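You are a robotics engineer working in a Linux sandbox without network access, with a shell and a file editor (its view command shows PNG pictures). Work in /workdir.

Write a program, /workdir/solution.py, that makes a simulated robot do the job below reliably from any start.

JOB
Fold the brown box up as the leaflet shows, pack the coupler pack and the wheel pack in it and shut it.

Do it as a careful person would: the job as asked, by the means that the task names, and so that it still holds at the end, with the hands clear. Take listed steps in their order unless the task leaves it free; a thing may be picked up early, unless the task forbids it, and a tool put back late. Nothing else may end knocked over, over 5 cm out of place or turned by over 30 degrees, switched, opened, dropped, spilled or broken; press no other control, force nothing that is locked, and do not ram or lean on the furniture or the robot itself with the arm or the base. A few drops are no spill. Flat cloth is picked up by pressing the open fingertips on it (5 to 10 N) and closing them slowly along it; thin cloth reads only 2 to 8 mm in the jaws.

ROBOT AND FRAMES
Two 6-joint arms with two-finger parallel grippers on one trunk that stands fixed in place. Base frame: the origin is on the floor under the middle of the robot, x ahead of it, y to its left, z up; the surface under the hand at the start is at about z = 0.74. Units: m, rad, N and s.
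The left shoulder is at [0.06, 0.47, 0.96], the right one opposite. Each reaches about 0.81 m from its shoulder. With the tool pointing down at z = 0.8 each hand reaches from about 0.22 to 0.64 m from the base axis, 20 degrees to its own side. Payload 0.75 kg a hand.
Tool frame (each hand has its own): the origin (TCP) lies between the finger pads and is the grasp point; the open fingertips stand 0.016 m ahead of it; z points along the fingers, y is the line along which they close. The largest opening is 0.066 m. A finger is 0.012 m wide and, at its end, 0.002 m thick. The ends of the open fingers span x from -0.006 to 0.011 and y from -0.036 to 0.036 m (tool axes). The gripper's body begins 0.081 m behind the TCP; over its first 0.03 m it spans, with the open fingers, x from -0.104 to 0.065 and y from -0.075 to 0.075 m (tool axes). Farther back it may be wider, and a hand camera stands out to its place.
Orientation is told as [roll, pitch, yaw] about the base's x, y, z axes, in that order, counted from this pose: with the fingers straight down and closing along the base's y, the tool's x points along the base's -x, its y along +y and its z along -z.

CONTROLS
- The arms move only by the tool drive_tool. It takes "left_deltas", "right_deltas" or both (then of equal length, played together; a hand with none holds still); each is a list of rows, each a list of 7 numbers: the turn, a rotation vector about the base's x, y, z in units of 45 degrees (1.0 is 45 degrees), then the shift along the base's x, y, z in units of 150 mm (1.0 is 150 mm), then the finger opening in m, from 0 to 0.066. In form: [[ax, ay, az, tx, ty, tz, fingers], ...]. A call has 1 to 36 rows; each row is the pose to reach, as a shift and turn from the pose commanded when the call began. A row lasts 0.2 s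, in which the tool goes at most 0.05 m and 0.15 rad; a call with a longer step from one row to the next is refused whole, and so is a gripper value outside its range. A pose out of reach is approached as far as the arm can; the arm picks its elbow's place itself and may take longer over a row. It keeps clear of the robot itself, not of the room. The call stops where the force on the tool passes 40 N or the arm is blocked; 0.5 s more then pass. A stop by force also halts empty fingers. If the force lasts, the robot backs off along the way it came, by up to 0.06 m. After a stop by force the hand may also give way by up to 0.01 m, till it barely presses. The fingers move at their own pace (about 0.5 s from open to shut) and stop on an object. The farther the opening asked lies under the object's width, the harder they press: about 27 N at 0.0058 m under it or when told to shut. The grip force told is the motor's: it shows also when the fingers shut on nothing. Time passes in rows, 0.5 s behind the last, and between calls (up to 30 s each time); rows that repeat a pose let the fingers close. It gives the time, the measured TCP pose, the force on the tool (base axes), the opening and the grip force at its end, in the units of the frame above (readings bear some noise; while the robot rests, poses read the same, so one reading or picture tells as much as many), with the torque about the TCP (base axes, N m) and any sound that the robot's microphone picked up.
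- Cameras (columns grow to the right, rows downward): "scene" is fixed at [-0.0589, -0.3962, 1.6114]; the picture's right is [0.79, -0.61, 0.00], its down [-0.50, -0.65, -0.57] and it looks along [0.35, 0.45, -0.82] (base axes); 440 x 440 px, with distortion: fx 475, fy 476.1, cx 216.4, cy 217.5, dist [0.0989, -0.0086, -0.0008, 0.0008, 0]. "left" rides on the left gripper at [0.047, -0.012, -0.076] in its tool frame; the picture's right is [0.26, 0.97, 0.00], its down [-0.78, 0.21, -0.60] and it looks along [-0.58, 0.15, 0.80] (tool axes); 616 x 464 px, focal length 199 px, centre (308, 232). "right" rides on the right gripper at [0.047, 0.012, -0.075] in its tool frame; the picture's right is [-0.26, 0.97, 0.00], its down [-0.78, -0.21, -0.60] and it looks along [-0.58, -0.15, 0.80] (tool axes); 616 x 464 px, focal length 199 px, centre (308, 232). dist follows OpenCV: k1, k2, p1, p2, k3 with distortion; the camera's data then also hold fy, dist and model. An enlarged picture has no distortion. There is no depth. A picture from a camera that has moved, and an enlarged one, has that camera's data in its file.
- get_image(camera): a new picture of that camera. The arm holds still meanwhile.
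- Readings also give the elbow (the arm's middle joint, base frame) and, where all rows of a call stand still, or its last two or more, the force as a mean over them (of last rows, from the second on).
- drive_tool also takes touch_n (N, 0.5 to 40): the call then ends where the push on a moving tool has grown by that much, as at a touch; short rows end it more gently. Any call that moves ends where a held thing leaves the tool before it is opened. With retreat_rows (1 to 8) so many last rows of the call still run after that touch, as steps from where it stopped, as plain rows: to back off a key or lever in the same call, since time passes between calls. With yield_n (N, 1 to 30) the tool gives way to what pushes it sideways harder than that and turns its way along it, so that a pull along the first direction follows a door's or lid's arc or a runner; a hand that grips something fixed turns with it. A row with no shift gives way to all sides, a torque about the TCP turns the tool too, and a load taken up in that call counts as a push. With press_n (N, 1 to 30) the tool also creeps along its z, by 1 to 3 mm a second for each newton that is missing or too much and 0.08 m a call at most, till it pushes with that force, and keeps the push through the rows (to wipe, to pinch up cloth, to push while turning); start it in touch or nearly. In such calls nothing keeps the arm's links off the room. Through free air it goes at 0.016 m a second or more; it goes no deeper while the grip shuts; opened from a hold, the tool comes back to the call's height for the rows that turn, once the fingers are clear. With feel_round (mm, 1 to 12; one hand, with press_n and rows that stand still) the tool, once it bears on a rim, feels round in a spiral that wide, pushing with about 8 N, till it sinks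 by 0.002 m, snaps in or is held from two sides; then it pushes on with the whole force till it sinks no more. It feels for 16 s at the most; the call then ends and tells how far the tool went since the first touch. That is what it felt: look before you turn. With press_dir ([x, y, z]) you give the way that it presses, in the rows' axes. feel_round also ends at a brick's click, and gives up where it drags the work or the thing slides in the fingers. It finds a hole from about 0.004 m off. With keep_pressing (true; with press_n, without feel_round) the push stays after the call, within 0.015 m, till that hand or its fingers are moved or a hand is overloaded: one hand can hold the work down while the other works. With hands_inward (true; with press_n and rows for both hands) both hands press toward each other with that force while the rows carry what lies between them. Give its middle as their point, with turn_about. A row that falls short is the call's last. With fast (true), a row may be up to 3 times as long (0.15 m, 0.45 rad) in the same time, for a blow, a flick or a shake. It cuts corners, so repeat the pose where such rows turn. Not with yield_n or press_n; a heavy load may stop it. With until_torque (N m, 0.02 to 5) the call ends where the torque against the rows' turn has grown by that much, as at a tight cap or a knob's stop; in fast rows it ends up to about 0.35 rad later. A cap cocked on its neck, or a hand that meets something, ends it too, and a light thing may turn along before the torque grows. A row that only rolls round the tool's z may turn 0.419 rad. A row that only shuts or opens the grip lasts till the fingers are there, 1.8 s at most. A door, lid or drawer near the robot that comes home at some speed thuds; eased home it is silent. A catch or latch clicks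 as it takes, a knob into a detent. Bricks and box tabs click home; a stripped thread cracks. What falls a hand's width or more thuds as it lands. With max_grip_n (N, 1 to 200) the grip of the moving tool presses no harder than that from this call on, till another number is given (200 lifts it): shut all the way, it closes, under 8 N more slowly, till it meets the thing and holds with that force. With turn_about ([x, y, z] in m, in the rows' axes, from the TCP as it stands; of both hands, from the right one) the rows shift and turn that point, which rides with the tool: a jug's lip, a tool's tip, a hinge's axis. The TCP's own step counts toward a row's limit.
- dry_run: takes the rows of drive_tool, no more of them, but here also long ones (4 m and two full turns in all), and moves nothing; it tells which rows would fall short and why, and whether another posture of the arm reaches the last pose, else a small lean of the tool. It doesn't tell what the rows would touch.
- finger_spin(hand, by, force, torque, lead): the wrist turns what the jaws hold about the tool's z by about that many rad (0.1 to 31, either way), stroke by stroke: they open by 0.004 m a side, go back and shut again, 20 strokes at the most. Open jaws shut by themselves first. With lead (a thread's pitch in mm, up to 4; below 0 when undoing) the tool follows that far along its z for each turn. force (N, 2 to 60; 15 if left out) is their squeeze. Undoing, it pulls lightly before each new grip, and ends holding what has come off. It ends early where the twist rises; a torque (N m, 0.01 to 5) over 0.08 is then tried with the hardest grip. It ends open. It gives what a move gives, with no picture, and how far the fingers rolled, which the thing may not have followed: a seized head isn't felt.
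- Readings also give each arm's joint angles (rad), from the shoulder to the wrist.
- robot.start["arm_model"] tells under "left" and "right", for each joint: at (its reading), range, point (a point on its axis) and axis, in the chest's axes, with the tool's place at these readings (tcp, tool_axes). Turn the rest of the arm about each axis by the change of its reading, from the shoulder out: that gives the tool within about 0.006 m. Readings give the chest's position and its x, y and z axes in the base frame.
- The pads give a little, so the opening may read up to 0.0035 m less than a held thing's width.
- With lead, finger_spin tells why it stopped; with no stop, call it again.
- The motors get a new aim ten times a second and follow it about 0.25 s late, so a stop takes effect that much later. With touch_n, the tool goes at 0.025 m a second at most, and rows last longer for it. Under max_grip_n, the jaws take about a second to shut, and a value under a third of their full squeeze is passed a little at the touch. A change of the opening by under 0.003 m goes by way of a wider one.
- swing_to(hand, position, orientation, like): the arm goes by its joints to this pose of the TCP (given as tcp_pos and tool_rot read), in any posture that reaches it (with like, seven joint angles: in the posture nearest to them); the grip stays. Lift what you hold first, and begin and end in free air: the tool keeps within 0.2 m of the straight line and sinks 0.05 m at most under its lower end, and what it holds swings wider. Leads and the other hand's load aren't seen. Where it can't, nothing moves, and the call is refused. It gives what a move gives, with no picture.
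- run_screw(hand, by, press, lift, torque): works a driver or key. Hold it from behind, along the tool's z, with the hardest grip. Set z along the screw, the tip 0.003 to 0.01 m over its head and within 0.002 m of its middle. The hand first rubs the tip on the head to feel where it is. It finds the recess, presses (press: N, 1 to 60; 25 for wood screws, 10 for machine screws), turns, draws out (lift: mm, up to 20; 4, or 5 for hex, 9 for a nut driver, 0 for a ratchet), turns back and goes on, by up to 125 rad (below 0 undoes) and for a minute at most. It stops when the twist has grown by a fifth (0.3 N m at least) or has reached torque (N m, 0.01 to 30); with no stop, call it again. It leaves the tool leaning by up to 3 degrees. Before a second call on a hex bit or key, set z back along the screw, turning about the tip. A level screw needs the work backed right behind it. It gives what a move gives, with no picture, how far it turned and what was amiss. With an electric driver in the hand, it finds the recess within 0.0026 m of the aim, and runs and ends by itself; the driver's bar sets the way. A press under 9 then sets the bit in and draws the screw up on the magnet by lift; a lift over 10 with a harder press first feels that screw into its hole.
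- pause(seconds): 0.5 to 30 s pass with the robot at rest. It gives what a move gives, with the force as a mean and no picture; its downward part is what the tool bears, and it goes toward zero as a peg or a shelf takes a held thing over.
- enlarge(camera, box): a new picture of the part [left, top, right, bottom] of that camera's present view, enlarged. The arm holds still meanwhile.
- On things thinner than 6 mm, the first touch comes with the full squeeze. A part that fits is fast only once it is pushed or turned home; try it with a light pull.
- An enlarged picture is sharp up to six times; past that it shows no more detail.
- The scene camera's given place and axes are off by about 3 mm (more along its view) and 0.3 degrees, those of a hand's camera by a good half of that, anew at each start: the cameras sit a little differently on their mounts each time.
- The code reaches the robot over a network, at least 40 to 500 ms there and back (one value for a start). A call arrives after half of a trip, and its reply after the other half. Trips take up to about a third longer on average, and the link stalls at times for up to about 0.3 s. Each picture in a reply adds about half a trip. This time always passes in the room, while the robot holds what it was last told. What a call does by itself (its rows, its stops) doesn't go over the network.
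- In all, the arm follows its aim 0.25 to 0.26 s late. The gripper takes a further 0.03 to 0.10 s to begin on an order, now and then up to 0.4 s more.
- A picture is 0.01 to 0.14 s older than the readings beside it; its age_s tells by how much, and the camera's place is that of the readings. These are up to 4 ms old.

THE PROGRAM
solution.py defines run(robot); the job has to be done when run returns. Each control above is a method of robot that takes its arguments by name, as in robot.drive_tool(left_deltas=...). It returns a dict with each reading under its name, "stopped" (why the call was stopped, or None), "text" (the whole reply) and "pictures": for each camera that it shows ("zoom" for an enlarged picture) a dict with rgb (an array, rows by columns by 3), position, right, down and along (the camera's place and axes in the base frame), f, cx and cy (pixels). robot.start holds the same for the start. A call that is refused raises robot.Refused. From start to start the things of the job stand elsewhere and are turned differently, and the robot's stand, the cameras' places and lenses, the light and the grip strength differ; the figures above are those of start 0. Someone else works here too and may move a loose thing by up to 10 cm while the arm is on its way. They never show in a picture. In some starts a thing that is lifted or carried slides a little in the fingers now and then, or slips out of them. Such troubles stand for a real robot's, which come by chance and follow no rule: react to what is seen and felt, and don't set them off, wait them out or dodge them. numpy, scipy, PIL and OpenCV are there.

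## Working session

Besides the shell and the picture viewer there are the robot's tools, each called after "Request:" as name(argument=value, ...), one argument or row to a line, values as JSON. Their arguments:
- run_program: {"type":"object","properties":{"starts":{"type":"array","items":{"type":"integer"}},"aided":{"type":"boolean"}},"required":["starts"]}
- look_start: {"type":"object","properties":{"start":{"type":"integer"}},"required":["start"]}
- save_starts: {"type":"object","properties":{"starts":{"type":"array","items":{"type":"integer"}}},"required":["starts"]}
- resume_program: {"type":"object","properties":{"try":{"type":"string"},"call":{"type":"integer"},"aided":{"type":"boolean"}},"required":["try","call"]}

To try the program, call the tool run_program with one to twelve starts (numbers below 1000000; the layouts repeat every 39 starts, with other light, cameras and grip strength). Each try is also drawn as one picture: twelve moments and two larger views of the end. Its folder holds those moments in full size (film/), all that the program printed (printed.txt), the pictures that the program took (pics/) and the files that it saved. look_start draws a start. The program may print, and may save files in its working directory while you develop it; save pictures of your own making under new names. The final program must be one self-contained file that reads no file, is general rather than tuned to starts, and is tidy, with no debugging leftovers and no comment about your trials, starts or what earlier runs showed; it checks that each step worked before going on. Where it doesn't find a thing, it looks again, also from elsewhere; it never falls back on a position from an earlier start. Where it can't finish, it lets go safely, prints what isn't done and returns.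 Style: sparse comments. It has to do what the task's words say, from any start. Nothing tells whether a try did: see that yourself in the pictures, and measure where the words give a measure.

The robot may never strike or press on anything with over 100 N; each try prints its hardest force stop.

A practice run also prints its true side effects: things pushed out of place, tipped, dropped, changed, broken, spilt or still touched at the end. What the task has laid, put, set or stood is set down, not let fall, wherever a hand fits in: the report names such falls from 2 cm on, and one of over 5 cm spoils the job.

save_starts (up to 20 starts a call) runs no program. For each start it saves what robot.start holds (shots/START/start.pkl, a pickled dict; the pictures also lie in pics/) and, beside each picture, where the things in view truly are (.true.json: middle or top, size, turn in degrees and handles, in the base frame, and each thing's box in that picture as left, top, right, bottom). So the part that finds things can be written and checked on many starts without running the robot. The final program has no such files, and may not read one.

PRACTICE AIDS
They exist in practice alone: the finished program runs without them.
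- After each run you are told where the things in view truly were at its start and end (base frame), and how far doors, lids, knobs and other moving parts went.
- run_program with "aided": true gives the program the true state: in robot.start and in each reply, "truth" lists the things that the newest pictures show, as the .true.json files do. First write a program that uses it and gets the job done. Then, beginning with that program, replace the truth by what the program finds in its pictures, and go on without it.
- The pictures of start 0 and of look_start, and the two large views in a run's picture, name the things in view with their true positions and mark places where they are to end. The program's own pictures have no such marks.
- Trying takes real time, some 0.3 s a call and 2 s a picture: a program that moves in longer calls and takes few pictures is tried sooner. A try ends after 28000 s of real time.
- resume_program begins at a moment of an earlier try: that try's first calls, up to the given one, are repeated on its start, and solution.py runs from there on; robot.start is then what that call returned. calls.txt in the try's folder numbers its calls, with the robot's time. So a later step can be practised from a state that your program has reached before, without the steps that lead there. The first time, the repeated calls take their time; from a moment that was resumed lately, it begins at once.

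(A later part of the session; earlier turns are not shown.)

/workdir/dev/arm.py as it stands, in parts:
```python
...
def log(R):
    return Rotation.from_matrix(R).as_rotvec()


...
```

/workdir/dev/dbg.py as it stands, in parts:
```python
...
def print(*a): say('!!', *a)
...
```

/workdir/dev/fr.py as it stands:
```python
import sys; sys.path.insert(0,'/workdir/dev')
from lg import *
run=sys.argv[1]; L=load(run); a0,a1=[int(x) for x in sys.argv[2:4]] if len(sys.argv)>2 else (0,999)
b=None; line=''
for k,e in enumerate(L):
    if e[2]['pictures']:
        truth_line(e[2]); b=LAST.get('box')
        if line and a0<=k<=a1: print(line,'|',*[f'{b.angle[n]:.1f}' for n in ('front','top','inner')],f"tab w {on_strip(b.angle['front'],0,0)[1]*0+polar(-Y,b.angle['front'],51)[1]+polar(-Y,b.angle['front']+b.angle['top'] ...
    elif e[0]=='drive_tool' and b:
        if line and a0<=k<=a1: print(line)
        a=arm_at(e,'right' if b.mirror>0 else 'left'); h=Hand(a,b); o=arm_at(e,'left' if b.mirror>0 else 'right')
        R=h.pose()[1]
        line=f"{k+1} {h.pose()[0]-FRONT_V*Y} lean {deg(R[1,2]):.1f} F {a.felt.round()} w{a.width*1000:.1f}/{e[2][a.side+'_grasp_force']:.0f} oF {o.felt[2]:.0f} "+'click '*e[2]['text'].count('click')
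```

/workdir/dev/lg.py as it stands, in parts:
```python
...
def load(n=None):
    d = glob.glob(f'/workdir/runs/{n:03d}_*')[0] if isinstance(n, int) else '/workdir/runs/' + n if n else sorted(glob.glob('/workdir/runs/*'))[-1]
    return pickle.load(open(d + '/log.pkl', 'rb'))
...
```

Request:
run_program(
  starts=[9,4,57,3,5,6,8,10],
  aided=true,
)

```text
start 9: the program ran to its end; ended at 838 s after 305 calls; force stops 0; side effects: none; picture: runs/056_start9/film.png
truly, at the start (base frame, m): brown box middle [0.357, -0.129, 0.741], turned 4.0 degrees; coupler pack middle [0.404, 0.294, 0.748], turned -12.0 degrees; brown box inside top [0.357, -0.128, 0.743], turned 4.0 degrees; wheel pack middle [0.375, -0.39, 0.748], turned -90.0 degrees; brown box inner wall middle [0.368, -0.281, 0.741], turned to -0.0 degrees (shut 90.0, open 0.0); brown box wall top middle [0.366, -0.253, 0.741], turned to -0.0 degrees (shut 90.0, open 0.0); brown box right front ear middle [0.486, -0.215, 0.741], turned to -0.0 degrees (shut 90.0, open 0.0); brown box front wall middle [0.364, -0.224, 0.741], turned to -0.0 degrees (shut 90.0, open 0.0); brown box left lid wing middle [0.233, 0.049, 0.741], turned to 0.0 degrees (shut 90.0, open 0.0); brown box lid middle [0.344, 0.054, 0.741], turned to -0.0 degrees (shut 90.0, open 0.0); brown box lid flap middle [0.338, 0.139, 0.741], turned to 0.0 degrees (shut 90.0, open 0.0); brown box back wall middle [0.35, -0.035, 0.741], turned to -0.0 degrees (shut 90.0, open 0.0); brown box left back ear middle [0.229, -0.044, 0.741], turned to 0.0 degrees (shut 90.0, open 0.0); brown box right side middle [0.479, -0.121, 0.741], turned to 0.0 degrees (shut 90.0, open 0.0); brown box left front ear middle [0.243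, -0.233, 0.741], turned to -0.0 degrees (shut 90.0, open 0.0); brown box right lid wing middle [0.455, 0.065, 0.741], turned to 0.0 degrees (shut 90.0, open 0.0)
truly, at the end (base frame, m): brown box wall top middle [0.36, -0.08, 0.793], turned to 83.9 degrees (shut 90.0, open 0.0); brown box front wall middle [0.36, -0.083, 0.767], turned to 89.5 degrees (shut 90.0, open 0.0); brown box lid flap middle [0.361, -0.072, 0.77], turned to 86.6 degrees (shut 90.0, open 0.0); brown box inner wall middle [0.361, -0.076, 0.768], turned to 95.3 degrees (shut 90.0, open 0.0); brown box lid middle [0.364, -0.007, 0.792], turned to 93.1 degrees (shut 90.0, open 0.0); brown box right side middle [0.46, -0.019, 0.767], turned to 89.7 degrees (shut 90.0, open 0.0); brown box left lid wing middle [0.272, -0.005, 0.773], turned to 90.4 degrees (shut 90.0, open 0.0); brown box left side middle [0.267, -0.009, 0.767], turned to 89.7 degrees (shut 90.0, open 0.0); brown box back wall middle [0.367, 0.056, 0.767], turned to 87.5 degrees (shut 90.0, open 0.0); box leaflet middle [0.643, -0.009, 0.873], turned -79.0 degrees
truly, parts that move: brown box inner wall turns from 90 (shut) to 0 (open) degrees: -0 at the start, -0 to 110.1 on the way, 95.3 at the end; brown box wall top turns from 90 (shut) to 0 (open) degrees: -0 at the start, -0.1 to 97.5 on the way, 83.9 at the end; brown box right front ear turns from 90 (shut) to 0 (open) degrees: -0 at the start, -69.1 to 142.7 on the way, 89.6 at the end; brown box front wall turns from 90 (shut) to 0 (open) degrees: -0 at the start, -3.4 to 90.5 on the way, 89.5 at the end; brown box left lid wing turns from 90 (shut) to 0 (open) degrees: 0 at the start, 0 to 153.5 on the way, 90.4 at the end; brown box lid turns from 90 (shut)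 to 0 (open) degrees: -0 at the start, -6.7 to 94.1 on the way, 93.1 at the end; brown box lid flap turns from 90 (shut) to 0 (open) degrees: 0 at the start, -34.9 to 130.2 on the way, 86.6 at the end; brown box back wall turns from 90 (shut) to 0 (open) degrees: -0 at the start, -2.9 to 90.5 on the way, 87.5 at the end

start 4: the program ran to its end; ended at 793 s after 307 calls; force stops 0; side effects: none; picture: runs/056_start4/film.png
truly, at the start (base frame, m): brown box middle [0.399, 0.007, 0.741], turned -23.0 degrees; coupler pack middle [0.347, 0.333, 0.748], turned 90.0 degrees; brown box inside top [0.399, 0.009, 0.743], turned -23.0 degrees; wheel pack middle [0.423, -0.285, 0.748], turned -15.0 degrees; brown box left lid wing middle [0.369, 0.223, 0.741], turned to 0.0 degrees (shut 90.0, open 0.0); brown box left back ear middle [0.323, 0.141, 0.741], turned to 0.0 degrees (shut 90.0, open 0.0); brown box wall top middle [0.351, -0.107, 0.741], turned to -0.0 degrees (shut 90.0, open 0.0); brown box inner wall middle [0.34, -0.133, 0.741], turned to -0.0 degrees (shut 90.0, open 0.0); brown box front wall middle [0.362, -0.08, 0.741], turned to -0.0 degrees (shut 90.0, open 0.0); brown box lid middle [0.47, 0.177, 0.741], turned to -0.0 degrees (shut 90.0, open 0.0); brown box back wall middle [0.435, 0.094, 0.741], turned to -0.0 degrees (shut 90.0, open 0.0); brown box left front ear middle [0.249, -0.033, 0.741], turned to -0.0 degrees (shut 90.0, open 0.0); brown box lid flap middle [0.503, 0.255, 0.741], turned to 0.0 degrees (shut 90.0, open 0.0); brown box left side middle [0.286, 0.055, 0.741], turned to 0.0 degrees (shut 90.0, open 0.0); brown box right front ear middle [0.474, -0.128, 0.741], turned to -0.0 degrees (shut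 90.0, open 0.0); brown box right lid wing middle [0.574, 0.137, 0.741], turned to 0.0 degrees (shut 90.0, open 0.0)
truly, at the end (base frame, m): brown box wall top middle [0.37, -0.078, 0.793], turned to 87.4 degrees (shut 90.0, open 0.0); brown box front wall middle [0.37, -0.082, 0.767], turned to 89.4 degrees (shut 90.0, open 0.0); brown box inner wall middle [0.37, -0.075, 0.768], turned to 91.8 degrees (shut 90.0, open 0.0); brown box lid flap middle [0.371, -0.07, 0.767], turned to 85.3 degrees (shut 90.0, open 0.0); brown box lid middle [0.375, -0.005, 0.79], turned to 94.4 degrees (shut 90.0, open 0.0); brown box left lid wing middle [0.283, -0.002, 0.771], turned to 90.3 degrees (shut 90.0, open 0.0); brown box left side middle [0.278, -0.006, 0.767], turned to 90.0 degrees (shut 90.0, open 0.0); brown box back wall middle [0.379, 0.058, 0.767], turned to 87.6 degrees (shut 90.0, open 0.0); brown box right side middle [0.471, -0.019, 0.767], turned to 89.9 degrees (shut 90.0, open 0.0); box leaflet middle [0.724, 0.065, 0.873], turned -92.0 degrees
truly, parts that move: brown box left lid wing turns from 90 (shut) to 0 (open) degrees: 0 at the start, 0 to 154.1 on the way, 90.3 at the end; brown box left back ear turns from 90 (shut) to 0 (open) degrees: 0 at the start, -60.7 to 146.8 on the way, 89.5 at the end; brown box wall top turns from 90 (shut) to 0 (open) degrees: -0 at the start, -0.3 to 97.5 on the way, 87.4 at the end; brown box inner wall turns from 90 (shut) to 0 (open) degrees: -0 at the start, -0 to 109.3 on the way, 91.8 at the end; brown box front wall turns from 90 (shut) to 0 (open) degrees: -0 at the start, -2.9 to 90.6 on the way, 89.4 at the end; brown box lid turns from 90 (shut) to 0 (open) degrees: -0 at the start, -7.7 to 95.2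 on the way, 94.4 at the end; brown box back wall turns from 90 (shut) to 0 (open) degrees: -0 at the start, -3.9 to 90.5 on the way, 87.6 at the end; brown box left front ear turns from 90 (shut) to 0 (open) degrees: -0 at the start, -60.8 to 143 on the way, 89.6 at the end

start 57: the program ran to its end; ended at 782 s after 278 calls; force stops 0; side effects: none; picture: runs/056_start57/film.png
truly, at the start (base frame, m): brown box middle [0.416, -0.039, 0.741], turned 9.0 degrees; coupler pack middle [0.314, 0.39, 0.748], turned 87.0 degrees; brown box inside top [0.416, -0.038, 0.743], turned 9.0 degrees; wheel pack middle [0.368, -0.308, 0.748], turned -43.0 degrees; brown box left front ear middle [0.311, -0.153, 0.741], turned to -0.0 degrees (shut 90.0, open 0.0); brown box left side middle [0.295, -0.059, 0.741], turned to 0.0 degrees (shut 90.0, open 0.0); brown box lid flap middle [0.372, 0.226, 0.741], turned to 0.0 degrees (shut 90.0, open 0.0); brown box lid middle [0.386, 0.142, 0.741], turned to -0.0 degrees (shut 90.0, open 0.0); brown box front wall middle [0.431, -0.133, 0.741], turned to -0.0 degrees (shut 90.0, open 0.0); brown box wall top middle [0.436, -0.161, 0.741], turned to -0.0 degrees (shut 90.0, open 0.0); brown box inner wall middle [0.441, -0.189, 0.741], turned to -0.0 degrees (shut 90.0, open 0.0); brown box left lid wing middle [0.276, 0.127, 0.741], turned to 0.0 degrees (shut 90.0, open 0.0); brown box right lid wing middle [0.495, 0.163, 0.741], turned to 0.0 degrees (shut 90.0, open 0.0); brown box back wall middle [0.401, 0.054, 0.741], turned to -0.0 degrees (shut 90.0, open 0.0); brown box left back ear middle [0.28, 0.034, 0.741], turned to 0.0 degrees (shut 90.0, open 0.0); brown box right back ear middle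 [0.521, 0.073, 0.741], turned to 0.0 degrees (shut 90.0, open 0.0)
truly, at the end (base frame, m): brown box wall top middle [0.357, -0.092, 0.792], turned to 91.6 degrees (shut 90.0, open 0.0); brown box lid flap middle [0.358, -0.084, 0.771], turned to 87.1 degrees (shut 90.0, open 0.0); brown box front wall middle [0.357, -0.095, 0.767], turned to 89.4 degrees (shut 90.0, open 0.0); brown box inner wall middle [0.357, -0.088, 0.767], turned to 87.5 degrees (shut 90.0, open 0.0); brown box lid middle [0.36, -0.019, 0.792], turned to 92.5 degrees (shut 90.0, open 0.0); brown box left lid wing middle [0.268, -0.019, 0.773], turned to 90.9 degrees (shut 90.0, open 0.0); brown box left side middle [0.263, -0.023, 0.767], turned to 90.0 degrees (shut 90.0, open 0.0); brown box right side middle [0.456, -0.029, 0.767], turned to 90.0 degrees (shut 90.0, open 0.0); brown box back wall middle [0.362, 0.044, 0.767], turned to 87.5 degrees (shut 90.0, open 0.0)
truly, parts that move: brown box left front ear turns from 90 (shut) to 0 (open) degrees: -0 at the start, -67.3 to 143.3 on the way, 89.6 at the end; brown box left side turns from 90 (shut) to 0 (open) degrees: 0 at the start, 0 to 157.4 on the way, 90 at the end; brown box lid flap turns from 90 (shut) to 0 (open) degrees: 0 at the start, -34.8 to 127.9 on the way, 87.1 at the end; brown box lid turns from 90 (shut) to 0 (open) degrees: -0 at the start, -4.8 to 93.5 on the way, 92.5 at the end; brown box front wall turns from 90 (shut) to 0 (open) degrees: -0 at the start, -3.4 to 90.5 on the way, 89.4 at the end; brown box wall top turns from 90 (shut) to 0 (open) degrees: -0 at the start, -0.1 to 97.3 on the way, 91.6 at the end; brown box inner wall turns from 90 (shut) to 0 (open) degrees: -0 at the start, -0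 to 108.4 on the way, 87.5 at the end; brown box left lid wing turns from 90 (shut) to 0 (open) degrees: 0 at the start, 0 to 154.2 on the way, 90.9 at the end

start 3: the program ran to its end; ended at 547 s after 299 calls; force stops 0; side effects: none; picture: runs/056_start3/film.png
truly, at the start (base frame, m): brown box middle [0.355, -0.056, 0.741], turned -13.0 degrees; coupler pack middle [0.373, 0.331, 0.748], turned -142.0 degrees; brown box inside top [0.355, -0.055, 0.743], turned -13.0 degrees; wheel pack middle [0.402, -0.366, 0.748], turned 102.0 degrees; brown box lid middle [0.396, 0.123, 0.741], turned to -0.0 degrees (shut 90.0, open 0.0); brown box lid flap middle [0.415, 0.206, 0.741], turned to 0.0 degrees (shut 90.0, open 0.0); brown box left lid wing middle [0.288, 0.151, 0.741], turned to 0.0 degrees (shut 90.0, open 0.0); brown box back wall middle [0.376, 0.036, 0.741], turned to -0.0 degrees (shut 90.0, open 0.0); brown box right lid wing middle [0.505, 0.101, 0.741], turned to 0.0 degrees (shut 90.0, open 0.0); brown box left back ear middle [0.257, 0.063, 0.741], turned to 0.0 degrees (shut 90.0, open 0.0); brown box right back ear middle [0.495, 0.008, 0.741], turned to 0.0 degrees (shut 90.0, open 0.0); brown box front wall middle [0.334, -0.149, 0.741], turned to -0.0 degrees (shut 90.0, open 0.0); brown box wall top middle [0.328, -0.177, 0.741], turned to -0.0 degrees (shut 90.0, open 0.0); brown box inner wall middle [0.321, -0.205, 0.741], turned to -0.0 degrees (shut 90.0, open 0.0); brown box left side middle [0.236, -0.029, 0.741], turned to 0.0 degrees (shut 90.0, open 0.0); brown box left front ear middle [0.215, -0.122, 0.741], turned to -0.0 degrees (shut 90.0, open 0.0)
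truly, at the end (base frame, m): brown box middle [0.353, -0.04, 0.742], turned -5.0 degrees; coupler pack middle [0.373, 0.331, 0.748], turned -142.0 degrees; brown box inside top [0.353, -0.038, 0.743], turned -5.0 degrees; wheel pack middle [0.402, -0.366, 0.748], turned 102.0 degrees; brown box wall top middle [0.347, -0.106, 0.793], turned to 89.4 degrees (shut 90.0, open 0.0); brown box front wall middle [0.347, -0.109, 0.767], turned to 89.4 degrees (shut 90.0, open 0.0); brown box inner wall middle [0.347, -0.102, 0.767], turned to 89.8 degrees (shut 90.0, open 0.0); brown box lid flap middle [0.379, 0.228, 0.742], turned to 0.3 degrees (shut 90.0, open 0.0); brown box lid middle [0.371, 0.143, 0.741], turned to 0.2 degrees (shut 90.0, open 0.0); brown box right side middle [0.449, -0.049, 0.767], turned to 90.1 degrees (shut 90.0, open 0.0); brown box left lid wing middle [0.261, 0.157, 0.742], turned to 0.3 degrees (shut 90.0, open 0.0); brown box left side middle [0.257, -0.031, 0.767], turned to 90.1 degrees (shut 90.0, open 0.0); brown box left back ear middle [0.292, 0.033, 0.767], turned to 86.9 degrees (shut 90.0, open 0.0); brown box right lid wing middle [0.482, 0.136, 0.742], turned to 0.3 degrees (shut 90.0, open 0.0); brown box back wall middle [0.362, 0.054, 0.742], turned to -0.2 degrees (shut 90.0, open 0.0); brown box right back ear middle [0.428, 0.021, 0.767], turned to 85.4 degrees (shut 90.0, open 0.0)
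truly, parts that move: brown box lid turns from 90 (shut) to 0 (open) degrees: -0 at the start, -0.3 to 3.1 on the way, 0.2 at the end; brown box lid flap turns from 90 (shut) to 0 (open) degrees: 0 at the start, 0 to 0.4 on the way, 0.3 at the end; brown box left lid wing turns from 90 (shut) to 0 (open) degrees: 0 at the start, 0 to 0.3 on the way, 0.3 at the end; brown box back wall turns from 90 (shut) to 0 (open) degrees: -0 at the start, -3.3 to 2.3 on the way, -0.2 at the end; brown box right lid wing turns from 90 (shut) to 0 (open) degrees: 0 at the start, 0 to 0.3 on the way, 0.3 at the end; brown box left back ear turns from 90 (shut) to 0 (open) degrees: 0 at the start, -68.2 to 149.5 on the way, 86.9 at the end; brown box right back ear turns from 90 (shut) to 0 (open) degrees: 0 at the start, -69 to 147.2 on the way, 85.4 at the end; brown box front wall turns from 90 (shut) to 0 (open) degrees: -0 at the start, -3.4 to 90.6 on the way, 89.4 at the end

start 5: the program ran to its end; ended at 738 s after 271 calls; force stops 0; side effects: none; picture: runs/056_start5/film.png
truly, at the start (base frame, m): brown box middle [0.347, -0.109, 0.741], turned -38.0 degrees; coupler pack middle [0.477, 0.218, 0.748], turned 138.0 degrees; brown box inside top [0.348, -0.108, 0.743], turned -38.0 degrees; wheel pack middle [0.537, -0.302, 0.748], turned 141.0 degrees; brown box right front ear middle [0.385, -0.259, 0.741], turned to -0.0 degrees (shut 90.0, open 0.0); brown box right side middle [0.444, -0.184, 0.741], turned to 0.0 degrees (shut 90.0, open 0.0); brown box front wall middle [0.289, -0.184, 0.741], turned to -0.0 degrees (shut 90.0, open 0.0); brown box wall top middle [0.271, -0.207, 0.741], turned to -0.0 degrees (shut 90.0, open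 0.0); brown box left back ear middle [0.308, 0.04, 0.741], turned to 0.0 degrees (shut 90.0, open 0.0); brown box inner wall middle [0.254, -0.229, 0.741], turned to -0.0 degrees (shut 90.0, open 0.0); brown box left side middle [0.25, -0.034, 0.741], turned to 0.0 degrees (shut 90.0, open 0.0); brown box right back ear middle [0.501, -0.109, 0.741], turned to 0.0 degrees (shut 90.0, open 0.0); brown box left lid wing middle [0.373, 0.107, 0.741], turned to 0.0 degrees (shut 90.0, open 0.0); brown box back wall middle [0.405, -0.034, 0.741], turned to -0.0 degrees (shut 90.0, open 0.0); brown box left front ear middle [0.192, -0.11, 0.741], turned to -0.0 degrees (shut 90.0, open 0.0); brown box lid middle [0.459, 0.037, 0.741], turned to -0.0 degrees (shut 90.0, open 0.0)
truly, at the end (base frame, m): brown box middle [0.364, -0.014, 0.741], turned -2.0 degrees; brown box wall top middle [0.362, -0.08, 0.793], turned to 87.5 degrees (shut 90.0, open 0.0); brown box lid flap middle [0.362, -0.072, 0.771], turned to 87.1 degrees (shut 90.0, open 0.0); brown box front wall middle [0.362, -0.083, 0.767], turned to 89.4 degrees (shut 90.0, open 0.0); brown box inner wall middle [0.362, -0.076, 0.768], turned to 91.7 degrees (shut 90.0, open 0.0); brown box lid middle [0.365, -0.007, 0.792], turned to 92.5 degrees (shut 90.0, open 0.0); brown box left lid wing middle [0.272, -0.007, 0.773], turned to 89.8 degrees (shut 90.0, open 0.0); brown box left side middle [0.268, -0.011, 0.767], turned to 90.0 degrees (shut 90.0, open 0.0); brown box right side middle [0.461, -0.017, 0.767], turned to 90.0 degrees (shut 90.0, open 0.0); brown box back wall middle [0.367, 0.056, 0.767], turned to 87.5 degrees (shut 90.0, open 0.0); box leaflet middle [0.735, 0.008, 0.873], turned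 -92.0 degrees
truly, parts that move: brown box right front ear turns from 90 (shut) to 0 (open) degrees: -0 at the start, -74 to 142.9 on the way, 89.6 at the end; brown box right side turns from 90 (shut) to 0 (open) degrees: 0 at the start, 0 to 159.6 on the way, 90 at the end; brown box front wall turns from 90 (shut) to 0 (open) degrees: -0 at the start, -4.4 to 90.5 on the way, 89.4 at the end; brown box wall top turns from 90 (shut) to 0 (open) degrees: -0 at the start, -0.1 to 98 on the way, 87.5 at the end; brown box left back ear turns from 90 (shut) to 0 (open) degrees: 0 at the start, -68.6 to 150.4 on the way, 90 at the end; brown box inner wall turns from 90 (shut) to 0 (open) degrees: -0 at the start, -0.1 to 109.8 on the way, 91.7 at the end; brown box left side turns from 90 (shut) to 0 (open) degrees: 0 at the start, 0 to 157.8 on the way, 90 at the end; brown box right back ear turns from 90 (shut) to 0 (open) degrees: 0 at the start, -74 to 147.7 on the way, 90 at the end

start 6: the program ran to its end; ended at 697 s after 269 calls; force stops 0; side effects: none; picture: runs/056_start6/film.png
truly, at the start (base frame, m): brown box middle [0.297, -0.091, 0.741], turned 7.0 degrees; coupler pack middle [0.356, 0.309, 0.748], turned -135.0 degrees; brown box inside top [0.297, -0.09, 0.743], turned 7.0 degrees; wheel pack middle [0.51, -0.394, 0.748], turned -155.0 degrees; brown box right lid wing middle [0.384, 0.108, 0.741], turned to 0.0 degrees (shut 90.0, open 0.0); brown box inner wall middle [0.315, -0.242, 0.741], turned to -0.0 degrees (shut 90.0, open 0.0); brown box lid middle [0.274, 0.092, 0.741], turned to -0.0 degrees (shut 90.0, open 0.0); brown box right front ear middle [0.429, -0.171, 0.741], turned to -0.0 degrees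 (shut 90.0, open 0.0); brown box right back ear middle [0.406, 0.017, 0.741], turned to 0.0 degrees (shut 90.0, open 0.0); brown box back wall middle [0.285, 0.003, 0.741], turned to -0.0 degrees (shut 90.0, open 0.0); brown box wall top middle [0.312, -0.214, 0.741], turned to -0.0 degrees (shut 90.0, open 0.0); brown box lid flap middle [0.264, 0.176, 0.741], turned to 0.0 degrees (shut 90.0, open 0.0); brown box front wall middle [0.308, -0.185, 0.741], turned to -0.0 degrees (shut 90.0, open 0.0); brown box right side middle [0.418, -0.076, 0.741], turned to 0.0 degrees (shut 90.0, open 0.0); brown box left lid wing middle [0.164, 0.081, 0.741], turned to 0.0 degrees (shut 90.0, open 0.0); blue lead middle [0.501, -0.582, 0.743]
truly, at the end (base frame, m): brown box wall top middle [0.365, -0.092, 0.793], turned to 83.3 degrees (shut 90.0, open 0.0); brown box front wall middle [0.364, -0.095, 0.767], turned to 89.5 degrees (shut 90.0, open 0.0); brown box inner wall middle [0.365, -0.088, 0.768], turned to 95.8 degrees (shut 90.0, open 0.0); brown box lid flap middle [0.365, -0.084, 0.768], turned to 86.1 degrees (shut 90.0, open 0.0); brown box lid middle [0.368, -0.019, 0.791], turned to 93.7 degrees (shut 90.0, open 0.0); brown box left side middle [0.271, -0.021, 0.767], turned to 89.9 degrees (shut 90.0, open 0.0); brown box right side middle [0.464, -0.031, 0.767], turned to 89.9 degrees (shut 90.0, open 0.0); brown box back wall middle [0.371, 0.044, 0.767], turned to 87.6 degrees (shut 90.0, open 0.0); box leaflet middle [0.671, -0.028, 0.873], turned -101.0 degrees
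truly, parts that move: brown box right lid wing turns from 90 (shut) to 0 (open) degrees: 0 at the start, 0 to 156.6 on the way, 91.9 at the end; brown box inner wall turns from 90 (shut) to 0 (open) degrees: -0 at the start, -0.1 to 107.6 on the way, 95.8 at the end; brown box lid turns from 90 (shut) to 0 (open) degrees: -0 at the start, -3.3 to 93.7 on the way, 93.7 at the end; brown box right front ear turns from 90 (shut) to 0 (open) degrees: -0 at the start, -54.9 to 142.2 on the way, 89.6 at the end; brown box right back ear turns from 90 (shut) to 0 (open) degrees: 0 at the start, -54.9 to 150.4 on the way, 90 at the end; brown box back wall turns from 90 (shut) to 0 (open) degrees: -0 at the start, -3.8 to 90.5 on the way, 87.6 at the end; brown box wall top turns from 90 (shut) to 0 (open) degrees: -0 at the start, -0.1 to 97.4 on the way, 83.3 at the end; brown box lid flap turns from 90 (shut) to 0 (open) degrees: 0 at the start, -26.4 to 121.9 on the way, 86.1 at the end

start 8: the program ran to its end; ended at 691 s after 278 calls; force stops 0; side effects: none; picture: runs/056_start8/film.png
truly, at the start (base frame, m): brown box middle [0.422, -0.024, 0.741], turned 11.0 degrees; coupler pack middle [0.469, 0.348, 0.748], turned -152.0 degrees; brown box inside top [0.422, -0.022, 0.743], turned 11.0 degrees; wheel pack middle [0.448, -0.303, 0.748], turned 58.0 degrees; brown box left front ear middle [0.32, -0.14, 0.741], turned to -0.0 degrees (shut 90.0, open 0.0); brown box inner wall middle [0.45, -0.174, 0.741], turned to -0.0 degrees (shut 90.0, open 0.0); brown box wall top middle [0.445, -0.146, 0.741], turned to -0.0 degrees (shut 90.0, open 0.0); brown box front wall middle [0.44, -0.117, 0.741], turned to -0.0 degrees (shut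 90.0, open 0.0); brown box left lid wing middle [0.278, 0.139, 0.741], turned to 0.0 degrees (shut 90.0, open 0.0); brown box lid middle [0.388, 0.157, 0.741], turned to -0.0 degrees (shut 90.0, open 0.0); brown box back wall middle [0.405, 0.069, 0.741], turned to -0.0 degrees (shut 90.0, open 0.0); brown box left back ear middle [0.285, 0.046, 0.741], turned to 0.0 degrees (shut 90.0, open 0.0); brown box left side middle [0.302, -0.047, 0.741], turned to 0.0 degrees (shut 90.0, open 0.0); brown box lid flap middle [0.372, 0.24, 0.741], turned to 0.0 degrees (shut 90.0, open 0.0); brown box right front ear middle [0.56, -0.095, 0.741], turned to -0.0 degrees (shut 90.0, open 0.0); brown box right lid wing middle [0.497, 0.181, 0.741], turned to 0.0 degrees (shut 90.0, open 0.0)
truly, at the end (base frame, m): brown box wall top middle [0.365, -0.085, 0.793], turned to 82.1 degrees (shut 90.0, open 0.0); brown box front wall middle [0.365, -0.088, 0.767], turned to 89.5 degrees (shut 90.0, open 0.0); brown box inner wall middle [0.365, -0.081, 0.768], turned to 97.0 degrees (shut 90.0, open 0.0); brown box lid flap middle [0.364, -0.076, 0.767], turned to 85.6 degrees (shut 90.0, open 0.0); brown box lid middle [0.363, -0.012, 0.79], turned to 94.2 degrees (shut 90.0, open 0.0); brown box left side middle [0.266, -0.021, 0.767], turned to 89.7 degrees (shut 90.0, open 0.0); brown box right side middle [0.459, -0.016, 0.767], turned to 89.7 degrees (shut 90.0, open 0.0); brown box back wall middle [0.361, 0.051, 0.767], turned to 87.6 degrees (shut 90.0, open 0.0)
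truly, parts that move: brown box left front ear turns from 90 (shut) to 0 (open) degrees: -0 at the start, -62.7 to 143 on the way, 89.6 at the end; brown box inner wall turns from 90 (shut) to 0 (open) degrees: -0 at the start, -0.1 to 109.4 on the way, 97 at the end; brown box wall top turns from 90 (shut) to 0 (open) degrees: -0 at the start, -0.1 to 97.3 on the way, 82.1 at the end; brown box front wall turns from 90 (shut) to 0 (open) degrees: -0 at the start, -3.9 to 90.5 on the way, 89.5 at the end; brown box left lid wing turns from 90 (shut) to 0 (open) degrees: 0 at the start, 0 to 152.2 on the way, 89.2 at the end; brown box lid turns from 90 (shut) to 0 (open) degrees: -0 at the start, -6.2 to 94.7 on the way, 94.2 at the end; brown box back wall turns from 90 (shut) to 0 (open) degrees: -0 at the start, -3.5 to 90.5 on the way, 87.6 at the end; brown box left back ear turns from 90 (shut) to 0 (open) degrees: 0 at the start, -62.6 to 151.8 on the way, 89.6 at the end

start 10: the program ran to its end; ended at 753 s after 292 calls; force stops 0; side effects: none; picture: runs/056_start10/film.png
truly, at the start (base frame, m): brown box middle [0.435, -0.052, 0.741], turned -9.0 degrees; coupler pack middle [0.406, 0.349, 0.748], turned -77.0 degrees; brown box inside top [0.436, -0.05, 0.743], turned -9.0 degrees; wheel pack middle [0.465, -0.356, 0.748], turned -126.0 degrees; brown box left lid wing middle [0.355, 0.151, 0.741], turned to 0.0 degrees (shut 90.0, open 0.0); brown box left back ear middle [0.33, 0.061, 0.741], turned to 0.0 degrees (shut 90.0, open 0.0); brown box left front ear middle [0.3, -0.126, 0.741], turned to -0.0 degrees (shut 90.0, open 0.0); brown box lid middle [0.464, 0.131, 0.741], turned to -0.0 degrees (shut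 90.0, open 0.0); brown box back wall middle [0.45, 0.042, 0.741], turned to -0.0 degrees (shut 90.0, open 0.0); brown box front wall middle [0.421, -0.145, 0.741], turned to -0.0 degrees (shut 90.0, open 0.0); brown box wall top middle [0.416, -0.174, 0.741], turned to -0.0 degrees (shut 90.0, open 0.0); brown box left side middle [0.315, -0.033, 0.741], turned to 0.0 degrees (shut 90.0, open 0.0); brown box inner wall middle [0.412, -0.202, 0.741], turned to -0.0 degrees (shut 90.0, open 0.0); brown box lid flap middle [0.477, 0.214, 0.741], turned to 0.0 degrees (shut 90.0, open 0.0); brown box right lid wing middle [0.574, 0.116, 0.741], turned to 0.0 degrees (shut 90.0, open 0.0); brown box right front ear middle [0.541, -0.164, 0.741], turned to -0.0 degrees (shut 90.0, open 0.0)
truly, at the end (base frame, m): brown box wall top middle [0.368, -0.075, 0.793], turned to 83.9 degrees (shut 90.0, open 0.0); brown box front wall middle [0.368, -0.079, 0.767], turned to 89.5 degrees (shut 90.0, open 0.0); brown box inner wall middle [0.368, -0.072, 0.768], turned to 95.2 degrees (shut 90.0, open 0.0); brown box lid flap middle [0.368, -0.067, 0.769], turned to 86.2 degrees (shut 90.0, open 0.0); brown box lid middle [0.37, -0.002, 0.791], turned to 93.5 degrees (shut 90.0, open 0.0); brown box back wall middle [0.373, 0.061, 0.767], turned to 87.6 degrees (shut 90.0, open 0.0); brown box left side middle [0.274, -0.006, 0.767], turned to 89.7 degrees (shut 90.0, open 0.0); brown box right side middle [0.467, -0.013, 0.767], turned to 89.7 degrees (shut 90.0, open 0.0)
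truly, parts that move: brown box left lid wing turns from 90 (shut) to 0 (open) degrees: 0 at the start, 0 to 155.3 on the way, 91.4 at the end; brown box left back ear turns from 90 (shut) to 0 (open) degrees: 0 at the start, -55 to 151.3 on the way, 89.8 at the end; brown box left front ear turns from 90 (shut) to 0 (open) degrees: -0 at the start, -55.1 to 143.2 on the way, 89.6 at the end; brown box lid turns from 90 (shut) to 0 (open) degrees: -0 at the start, -5.6 to 93.6 on the way, 93.5 at the end; brown box back wall turns from 90 (shut) to 0 (open) degrees: -0 at the start, -3 to 90.5 on the way, 87.6 at the end; brown box front wall turns from 90 (shut) to 0 (open) degrees: -0 at the start, -3.9 to 90.6 on the way, 89.5 at the end; brown box wall top turns from 90 (shut) to 0 (open) degrees: -0 at the start, -0 to 97.4 on the way, 83.9 at the end; brown box left side turns from 90 (shut) to 0 (open) degrees: 0 at the start, 0 to 153.7 on the way, 89.7 at the end
```

```bash
cd /workdir; python3 dev/s.py 56 | grep -v "held thing" | cut -c1-230; grep -c click runs/056_start3/notes.txt; python3 dev/fr.py 056_start3 150 200 | head -32; python3 - <<'E'
import pickle
L=pickle.load(open('/workdir/runs/056_start3/log.pkl','rb'))
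for k,e in enumerate(L):
    for l in e[2]['text'].split('\n'):
        if 'heard' in l: print(k+1,e[0],l)
E
```

```text
056_start10 DONE qmin 0.84 survey@18 slide@23 sidex2@43 slide@48 sidex2@68 ear@78 centre@85 ear@95 centre@102 earx2@122 rock@131 front@169 centre@176 front@202 tabs@207 back@218 wingx2@241 flap@252 carryx2@276 lid@292
056_start3 FAILED qmin 0.91 survey@18 locate@23 slide@28 sidex2@48 slide@53 sidex2@73 earx2@93 centre@100 earx2@120 rock@129 front@161 tabsx6@299
      Traceback run:1384 main:1394 work:1262 fold_front:1043 achieve:820 | Trouble('could not lock the front wall')
056_start4 DONE qmin 0.86 survey@18 carry@30 slidex3@45 side@53 slide@58 side@70 slide@75 sidex4@107 slide@112 side@124 earx2@144 centre@151 earx2@171 rock@180 centre@187 front@215 tabs@220 back@231 wingx2@254 flap@265 carryx2@291
056_start5 DONE qmin 0.9 survey@18 carry@30 slidex2@40 sidex2@62 slide@67 sidex2@89 earx2@109 centre@116 earx2@136 rock@145 front@179 tabs@184 back@195 wingx2@218 flap@229 carryx2@255 lid@271
056_start57 DONE qmin 0.86 survey@18 slidex2@28 sidex2@48 slide@53 sidex2@69 slide@74 sidex3@102 earx2@122 centre@129 earx2@149 rock@158 front@186 tabs@191 back@202 wingx2@225 flap@236 carryx2@262 lid@278
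056_start6 DONE qmin 0.83 survey@18 carry@30 slide@35 sidex2@55 slide@60 sidex3@84 slide@89 side@101 earx2@121 centre@128 earx2@148 rock@157 front@184 back@195 wingx2@218 flap@229 carryx2@253 lid@269
056_start8 DONE qmin 0.84 survey@18 slidex2@28 sidex2@48 slide@53 sidex2@73 earx2@93 centre@100 earx2@120 rock@129 front@159 centre@166 front@192 back@203 wingx2@226 flap@237 carryx2@262 lid@278
      While trying to lock the front wall: the front wall is not between the fingers.
056_start9 DONE qmin 0.84 survey@18 carry@30 slide@35 sidex2@55 slide@60 side@68 slide@73 sidex2@95 earx2@115 centre@122 earx2@142 rock@151 front@184 centre@191 front@219 back@230 wingx2@253 flap@264 carryx2@289 lid@305
     179 right hand out of reach, approached as far as the arm can: row 1 (row 1: the arm can't take that pose from this posture; short by 
      While trying to lock the front wall: a hand was stopped on its way.
0
149 [-6.   8.7 21. ] lean 3.2 F [ 5.  8. -3.] w9.1/10 oF 3 
151 [-6.8  6.6 17.6] lean 2.8 F [-1.  2. 13.] w9.1/10 oF 4  | 89.6 80.2 100.2 tab w 6.24 
153 [-6.6  8.9 17.6] lean 2.6 F [-3. -4.  1.] w10.9/0 oF 2  | 89.5 80.0 99.1 tab w 7.36 
155 [-7.1 10.7 17.8] lean 2.8 F [-1. -1. -0.] w26.0/0 oF 2  | 89.5 80.0 99.1 tab w 7.36 
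157 [-1.4 13.8 77. ] lean 3.3 F [-0. -1. -6.] w26.0/0 oF 4  | 89.5 80.0 99.1 tab w 7.36 
159 [ -9.8 -48.6 263.2] lean 12.0 F [3. 5. 0.] w66.0/0 oF -0  | 89.5 80.0 99.1 tab w 7.36 
162 [-2.   7.4 53.3] lean -0.7 F [ 4.  4. 17.] w40.0/0 oF -3  | 89.5 83.3 95.8 tab w 7.42 
164 [43.6  6.6 52.3] lean -0.7 F [ 9. 10. 20.] w39.8/0 oF -4  | 89.4 90.0 89.3 tab w 7.30 
166 [-44.6   9.4  52.5] lean -0.8 F [ 6.  7. 21.] w39.8/0 oF -2  | 89.5 90.8 88.4 tab w 7.39 
168 [ 5.2 12.6 15.9] lean 0.1 F [2. 3. 3.] w36.0/0 oF -2 
169 [ 6.1 12.6 14.9] lean 0.1 F [3. 3. 7.] w8.3/34 oF -2 
170 [ 6.1 12.6 14.9] lean 0.1 F [2. 3. 7.] w8.3/33 oF -2  | 89.7 91.0 89.6 tab w 6.17 
172 [ 6.1  9.2 14.9] lean 0.2 F [-7. -7.  3.] w9.1/6 oF 0  | 89.5 91.0 89.5 tab w 6.25 
174 [ 5.6  8.1 10. ] lean -0.3 F [ 2.  4. 11.] w9.0/8 oF -1  | 89.5 90.9 89.7 tab w 6.17 
176 [ 5.1  9.  10. ] lean -0.5 F [-5. -5.  0.] w10.9/0 oF -1  | 89.4 89.7 89.5 tab w 7.39 
178 [ 4.7 10.6 10. ] lean -0.4 F [-1. -1.  0.] w26.0/0 oF -1  | 89.4 89.7 89.5 tab w 7.39 
180 [10.4 11.7 74.6] lean 0.4 F [-2. -1. -4.] w26.0/0 oF -1  | 89.4 89.7 89.5 tab w 7.39 
182 [ -2.7 -46.8 261.9] lean 11.9 F [7. 8. 3.] w66.0/0 oF -2  | 89.4 89.7 89.5 tab w 7.39 
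185 [-2.5  5.8 52.8] lean -0.8 F [ 4.  5. 21.] w40.0/0 oF 2  | 89.5 90.1 89.1 tab w 7.39 
187 [43.2  6.  51.6] lean -0.7 F [ 6.  8. 23.] w39.8/0 oF 1  | 89.5 90.3 88.9 tab w 7.39 
189 [-45.7   8.8  52.9] lean -0.6 F [ 4.  5. 21.] w40.0/0 oF 1  | 89.5 90.5 88.7 tab w 7.39 
191 [ 1.3 10.7 13.4] lean 0.1 F [2. 3. 3.] w36.0/0 oF 1 
192 [ 1.7 10.8 13.2] lean 0.4 F [-2. -0.  7.] w8.3/34 oF 0 
193 [ 1.4 10.5 12.2] lean 0.3 F [-0.  0.  6.] w8.3/33 oF 1  | 89.5 90.6 89.9 tab w 6.25 
195 [ 2.9  9.2 12.2] lean 0.4 F [1. 3. 8.] w9.1/6 oF 1  | 89.5 90.6 89.9 tab w 6.25 
197 [2.3 7.2 6.5] lean 0.2 F [ 4.  6. 11.] w8.9/9 oF 0  | 89.5 90.5 90.0 tab w 6.25 
199 [2.2 8.3 6.5] lean 0.1 F [-3. -5.  0.] w10.7/0 oF 1  | 89.4 89.5 89.7 tab w 7.39 
```

```bash
cd /workdir; python3 dev/fr.py 056_start9 152 181; grep -m1 -o 'out of reach.*' runs/056_start9/notes.txt; echo; python3 dev/fr.py 056_start8 130 156; echo;  python3 dev/fr.py 056_start10 132 166; python3 - <<'E'
import pickle
L=pickle.load(open('/workdir/runs/056_start9/log.pkl','rb'))
print([l for l in L[178][2]['text'].split('\n') if 'reach' in l], L[178][1]['right_deltas'])
E
```

```text
152 [  0.5 -56.3 260.8] lean 11.7 F [ 6.  5. -0.] w65.8/0 oF 18 
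153 [-0.6  9.8 53.2] lean 22.0 F [ -4. -11.   5.] w65.5/0 oF 24 
154 [-1.6 13.3 43.5] lean 22.0 F [-4. -6.  6.] w65.8/0 oF 24  | 90.5 61.2 27.5 tab w 56.34 
156 [-2.7 17.8 43.6] lean 15.5 F [-4. -7.  5.] w48.0/1 oF 24  | 89.4 70.7 27.1 tab w 55.37 
158 [-3.9 16.  32.9] lean 5.3 F [-3. -7.  6.] w40.9/0 oF 22  | 89.6 94.2 26.7 tab w 49.41 
160 [-3.7 11.8 26. ] lean 3.7 F [3. 4. 1.] w31.6/1 oF 4 
161 [-7.9 10.8 12.5] lean 2.6 F [-5. -5.  5.] w31.6/1 oF 16  | 89.4 97.5 55.5 tab w 29.28 
163 [-6.5  1.3 19. ] lean 3.4 F [ 7.  9. -3.] w15.9/26 oF 4  | 88.9 77.2 92.0 tab w 15.83 t3
165 [-8.4  7.2 18.7] lean 3.3 F [ 0. -0.  0.] w14.5/26 oF 2  | 88.9 76.5 93.1 tab w 15.47 
167 [-8.2  6.4 19.2] lean 3.5 F [-2. -2.  0.] w14.5/26 oF 2  | 88.9 76.7 92.8 tab w 15.56 
169 [-7.9  5.6 19.2] lean 3.4 F [-2. -3.  0.] w14.3/24 oF 2  | 89.0 75.9 94.1 tab w 15.12 
171 [-9.3  5.4 18.7] lean 3.3 F [-1.  0.  1.] w14.4/24 oF 3  | 89.0 76.0 93.9 tab w 15.21 
173 [-8.2  5.7 18.7] lean 3.3 F [-1. -1.  1.] w13.9/26 oF 3  | 89.0 75.2 95.3 tab w 14.67 
175 [-8.7  5.3 20.1] lean 3.1 F [ 3.  5. -4.] w12.9/26 oF 4  | 89.2 72.8 99.6 tab w 12.96 
177 [-8.7  4.4 19.2] lean 3.1 F [-2. -1. 20.] w11.7/26 oF 2  | 89.4 71.0 103.1 tab w 11.44 
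179 [-9.   4.7 18.7] lean 3.1 F [3. 4. 4.] w12.3/4 oF 4 
180 [-9.2  2.1  7.1] lean 4.8 F [ 4.  6. 15.] w13.0/10 oF -4 
181 [-11.1 -10.3  68.5] lean 3.5 F [ 1.  2. -0.] w34.2/1 oF -4 
out of reach, approached as far as the arm can: row 1 (row 1: the arm can't take that pose from this posture; short by 

130 [ -2.7 -59.3 258.9] lean 11.6 F [6. 6. 0.] w65.9/0 oF 23 
131 [ 1.7  7.6 58.4] lean 22.2 F [-6. -9.  5.] w65.9/0 oF 23 
132 [ 2.1 13.3 44.8] lean 22.3 F [-2. -4.  7.] w65.9/0 oF 23  | 90.5 58.6 27.9 tab w 56.13 
134 [-0.8 17.3 44.4] lean 15.6 F [-6. -6.  5.] w48.3/0 oF 23  | 88.1 70.2 27.3 tab w 54.30 
136 [-0.2 15.9 34.6] lean 5.8 F [-5. -6.  5.] w41.6/1 oF 22  | 87.1 92.0 27.4 tab w 48.87 
138 [-3.8 13.7 19.3] lean 3.7 F [-0.  0. -2.] w31.4/2 oF 4 
139 [-3.4 12.1 15.7] lean 3.0 F [-7. -7.  6.] w31.4/1 oF 19  | 88.7 97.3 55.9 tab w 29.06 
141 [-4.1 10.1  8.9] lean 2.4 F [-4. -5.  6.] w31.4/2 oF 20  | 88.8 97.3 61.1 tab w 24.97 
143 [ 0.7  2.  15.5] lean 3.3 F [ 8. 10. -4.] w15.4/22 oF 2  | 89.0 74.8 96.0 tab w 14.40 t3
145 [-3.2  6.5 15.7] lean 3.3 F [ 6.  8. -5.] w14.7/22 oF 3  | 89.0 75.6 94.6 tab w 14.94 
147 [-5.   7.8 16.2] lean 3.4 F [6. 7. 0.] w15.4/22 oF 2  | 88.9 76.9 92.4 tab w 15.74 
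149 [-4.9  7.8 17.7] lean 3.5 F [ 6.  8. -1.] w15.0/22 oF 3  | 88.9 76.3 93.4 tab w 15.38 
151 [-4.5  6.9 17.5] lean 3.5 F [ 6.  7. -0.] w14.1/20 oF 3  | 89.1 74.7 96.2 tab w 14.32 
153 [-5.2  6.9 18. ] lean 3.6 F [ 6.  7. -0.] w14.1/20 oF 2  | 89.0 74.9 95.7 tab w 14.57 
155 [-3.5  6.4 20.9] lean 3.7 F [ 6.  8. -5.] w12.2/16 oF -4 
156 [-3.8  2.7 90.7] lean 3.8 F [-1. -0. -6.] w31.0/1 oF -5 

132 [ -8.2 -57.3 259.9] lean 11.9 F [ 4.  5. -0.] w65.9/0 oF 18 
133 [-3.3 10.5 51.9] lean 22.1 F [ -7. -11.   6.] w65.5/0 oF 23 
134 [-2.4 14.9 43.2] lean 22.2 F [-1. -4.  6.] w65.9/0 oF 23  | 90.6 64.5 23.2 tab w 56.59 
136 [-5.4 17.3 41.5] lean 15.5 F [-6. -7.  4.] w48.0/0 oF 23  | 86.8 78.2 23.8 tab w 53.04 
138 [-6.1 15.6 31.4] lean 5.4 F [-5. -9.  6.] w41.0/0 oF 22  | 87.8 97.2 24.4 tab w 48.28 
140 [-9.9 13.9 15.4] lean 3.6 F [ 6.  9. -0.] w31.6/2 oF 5 
141 [-9.7 11.8 13.8] lean 3.0 F [-6. -6.  5.] w31.6/1 oF 17  | 88.9 97.4 54.7 tab w 29.92 
143 [-10.   12.4  10.8] lean 2.8 F [-4. -2.  5.] w31.6/1 oF 19  | 88.8 97.2 56.9 tab w 28.37 
145 [-6.5  1.9 18.3] lean 3.3 F [ 7. 10. -3.] w14.8/25 oF 4  | 89.1 74.4 96.7 tab w 14.13 t3
147 [-8.4  6.4 19.2] lean 3.4 F [5. 6. 0.] w14.4/23 oF 3  | 89.0 75.8 94.2 tab w 15.12 
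149 [-9.6  6.6 20.2] lean 3.5 F [6. 6. 0.] w14.4/23 oF 3  | 89.0 75.9 94.1 tab w 15.12 
151 [-9.4  5.5 20.2] lean 3.5 F [6. 8. 0.] w14.4/23 oF 2  | 88.9 76.3 93.4 tab w 15.38 
153 [-9.4  6.4 21. ] lean 3.8 F [ 7.  8. -0.] w14.0/23 oF 2  | 88.9 76.4 93.3 tab w 15.38 
155 [-10.    5.7  21. ] lean 3.7 F [7. 8. 0.] w13.7/22 oF 2  | 89.0 75.4 94.9 tab w 14.85 
157 [-10.3   3.2  22.9] lean 3.2 F [-1. -1. -6.] w12.9/20 oF 2  | 89.2 72.7 99.5 tab w 13.13 t1
159 [-9.8  4.5 20.9] lean 2.8 F [-6. -5. 16.] w12.1/17 oF 2  | 89.3 72.0 101.0 tab w 12.42 
161 [-10.4   5.8  20.8] lean 2.7 F [-1. -1.  1.] w12.5/6 oF 2  | 89.3 71.7 101.5 tab w 12.24 
163 [-10.7   5.3  21.1] lean 2.7 F [2. 2. 2.] w26.1/2 oF 2  | 87.4 70.2 82.5 tab w 28.81 
165 [-6.1 12.7 75.5] lean 3.2 F [-1. -1. -4.] w25.7/0 oF 2  | 50.9 55.4 59.0 tab w 18.08 
["right hand out of reach, approached as far as the arm can: row 1 (row 1: the arm can't take that pose from this posture; short by 0.0 m and 0.052 rad)"] [[0.0, 0.0, 0.0, 0.0, 0.0, 0.0, 0.011], [-2.700332676929166e-18, 1.7279161750593473e-18, -2.8027791168516086e-18, 0.0, 0.0, 0.0, 0.011], [-2.700332676929166e-18, 1.7279161750593473e-18, -2.8027791168516086e-18, 0.0, 0.0, 0.0, 0.011]]
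```

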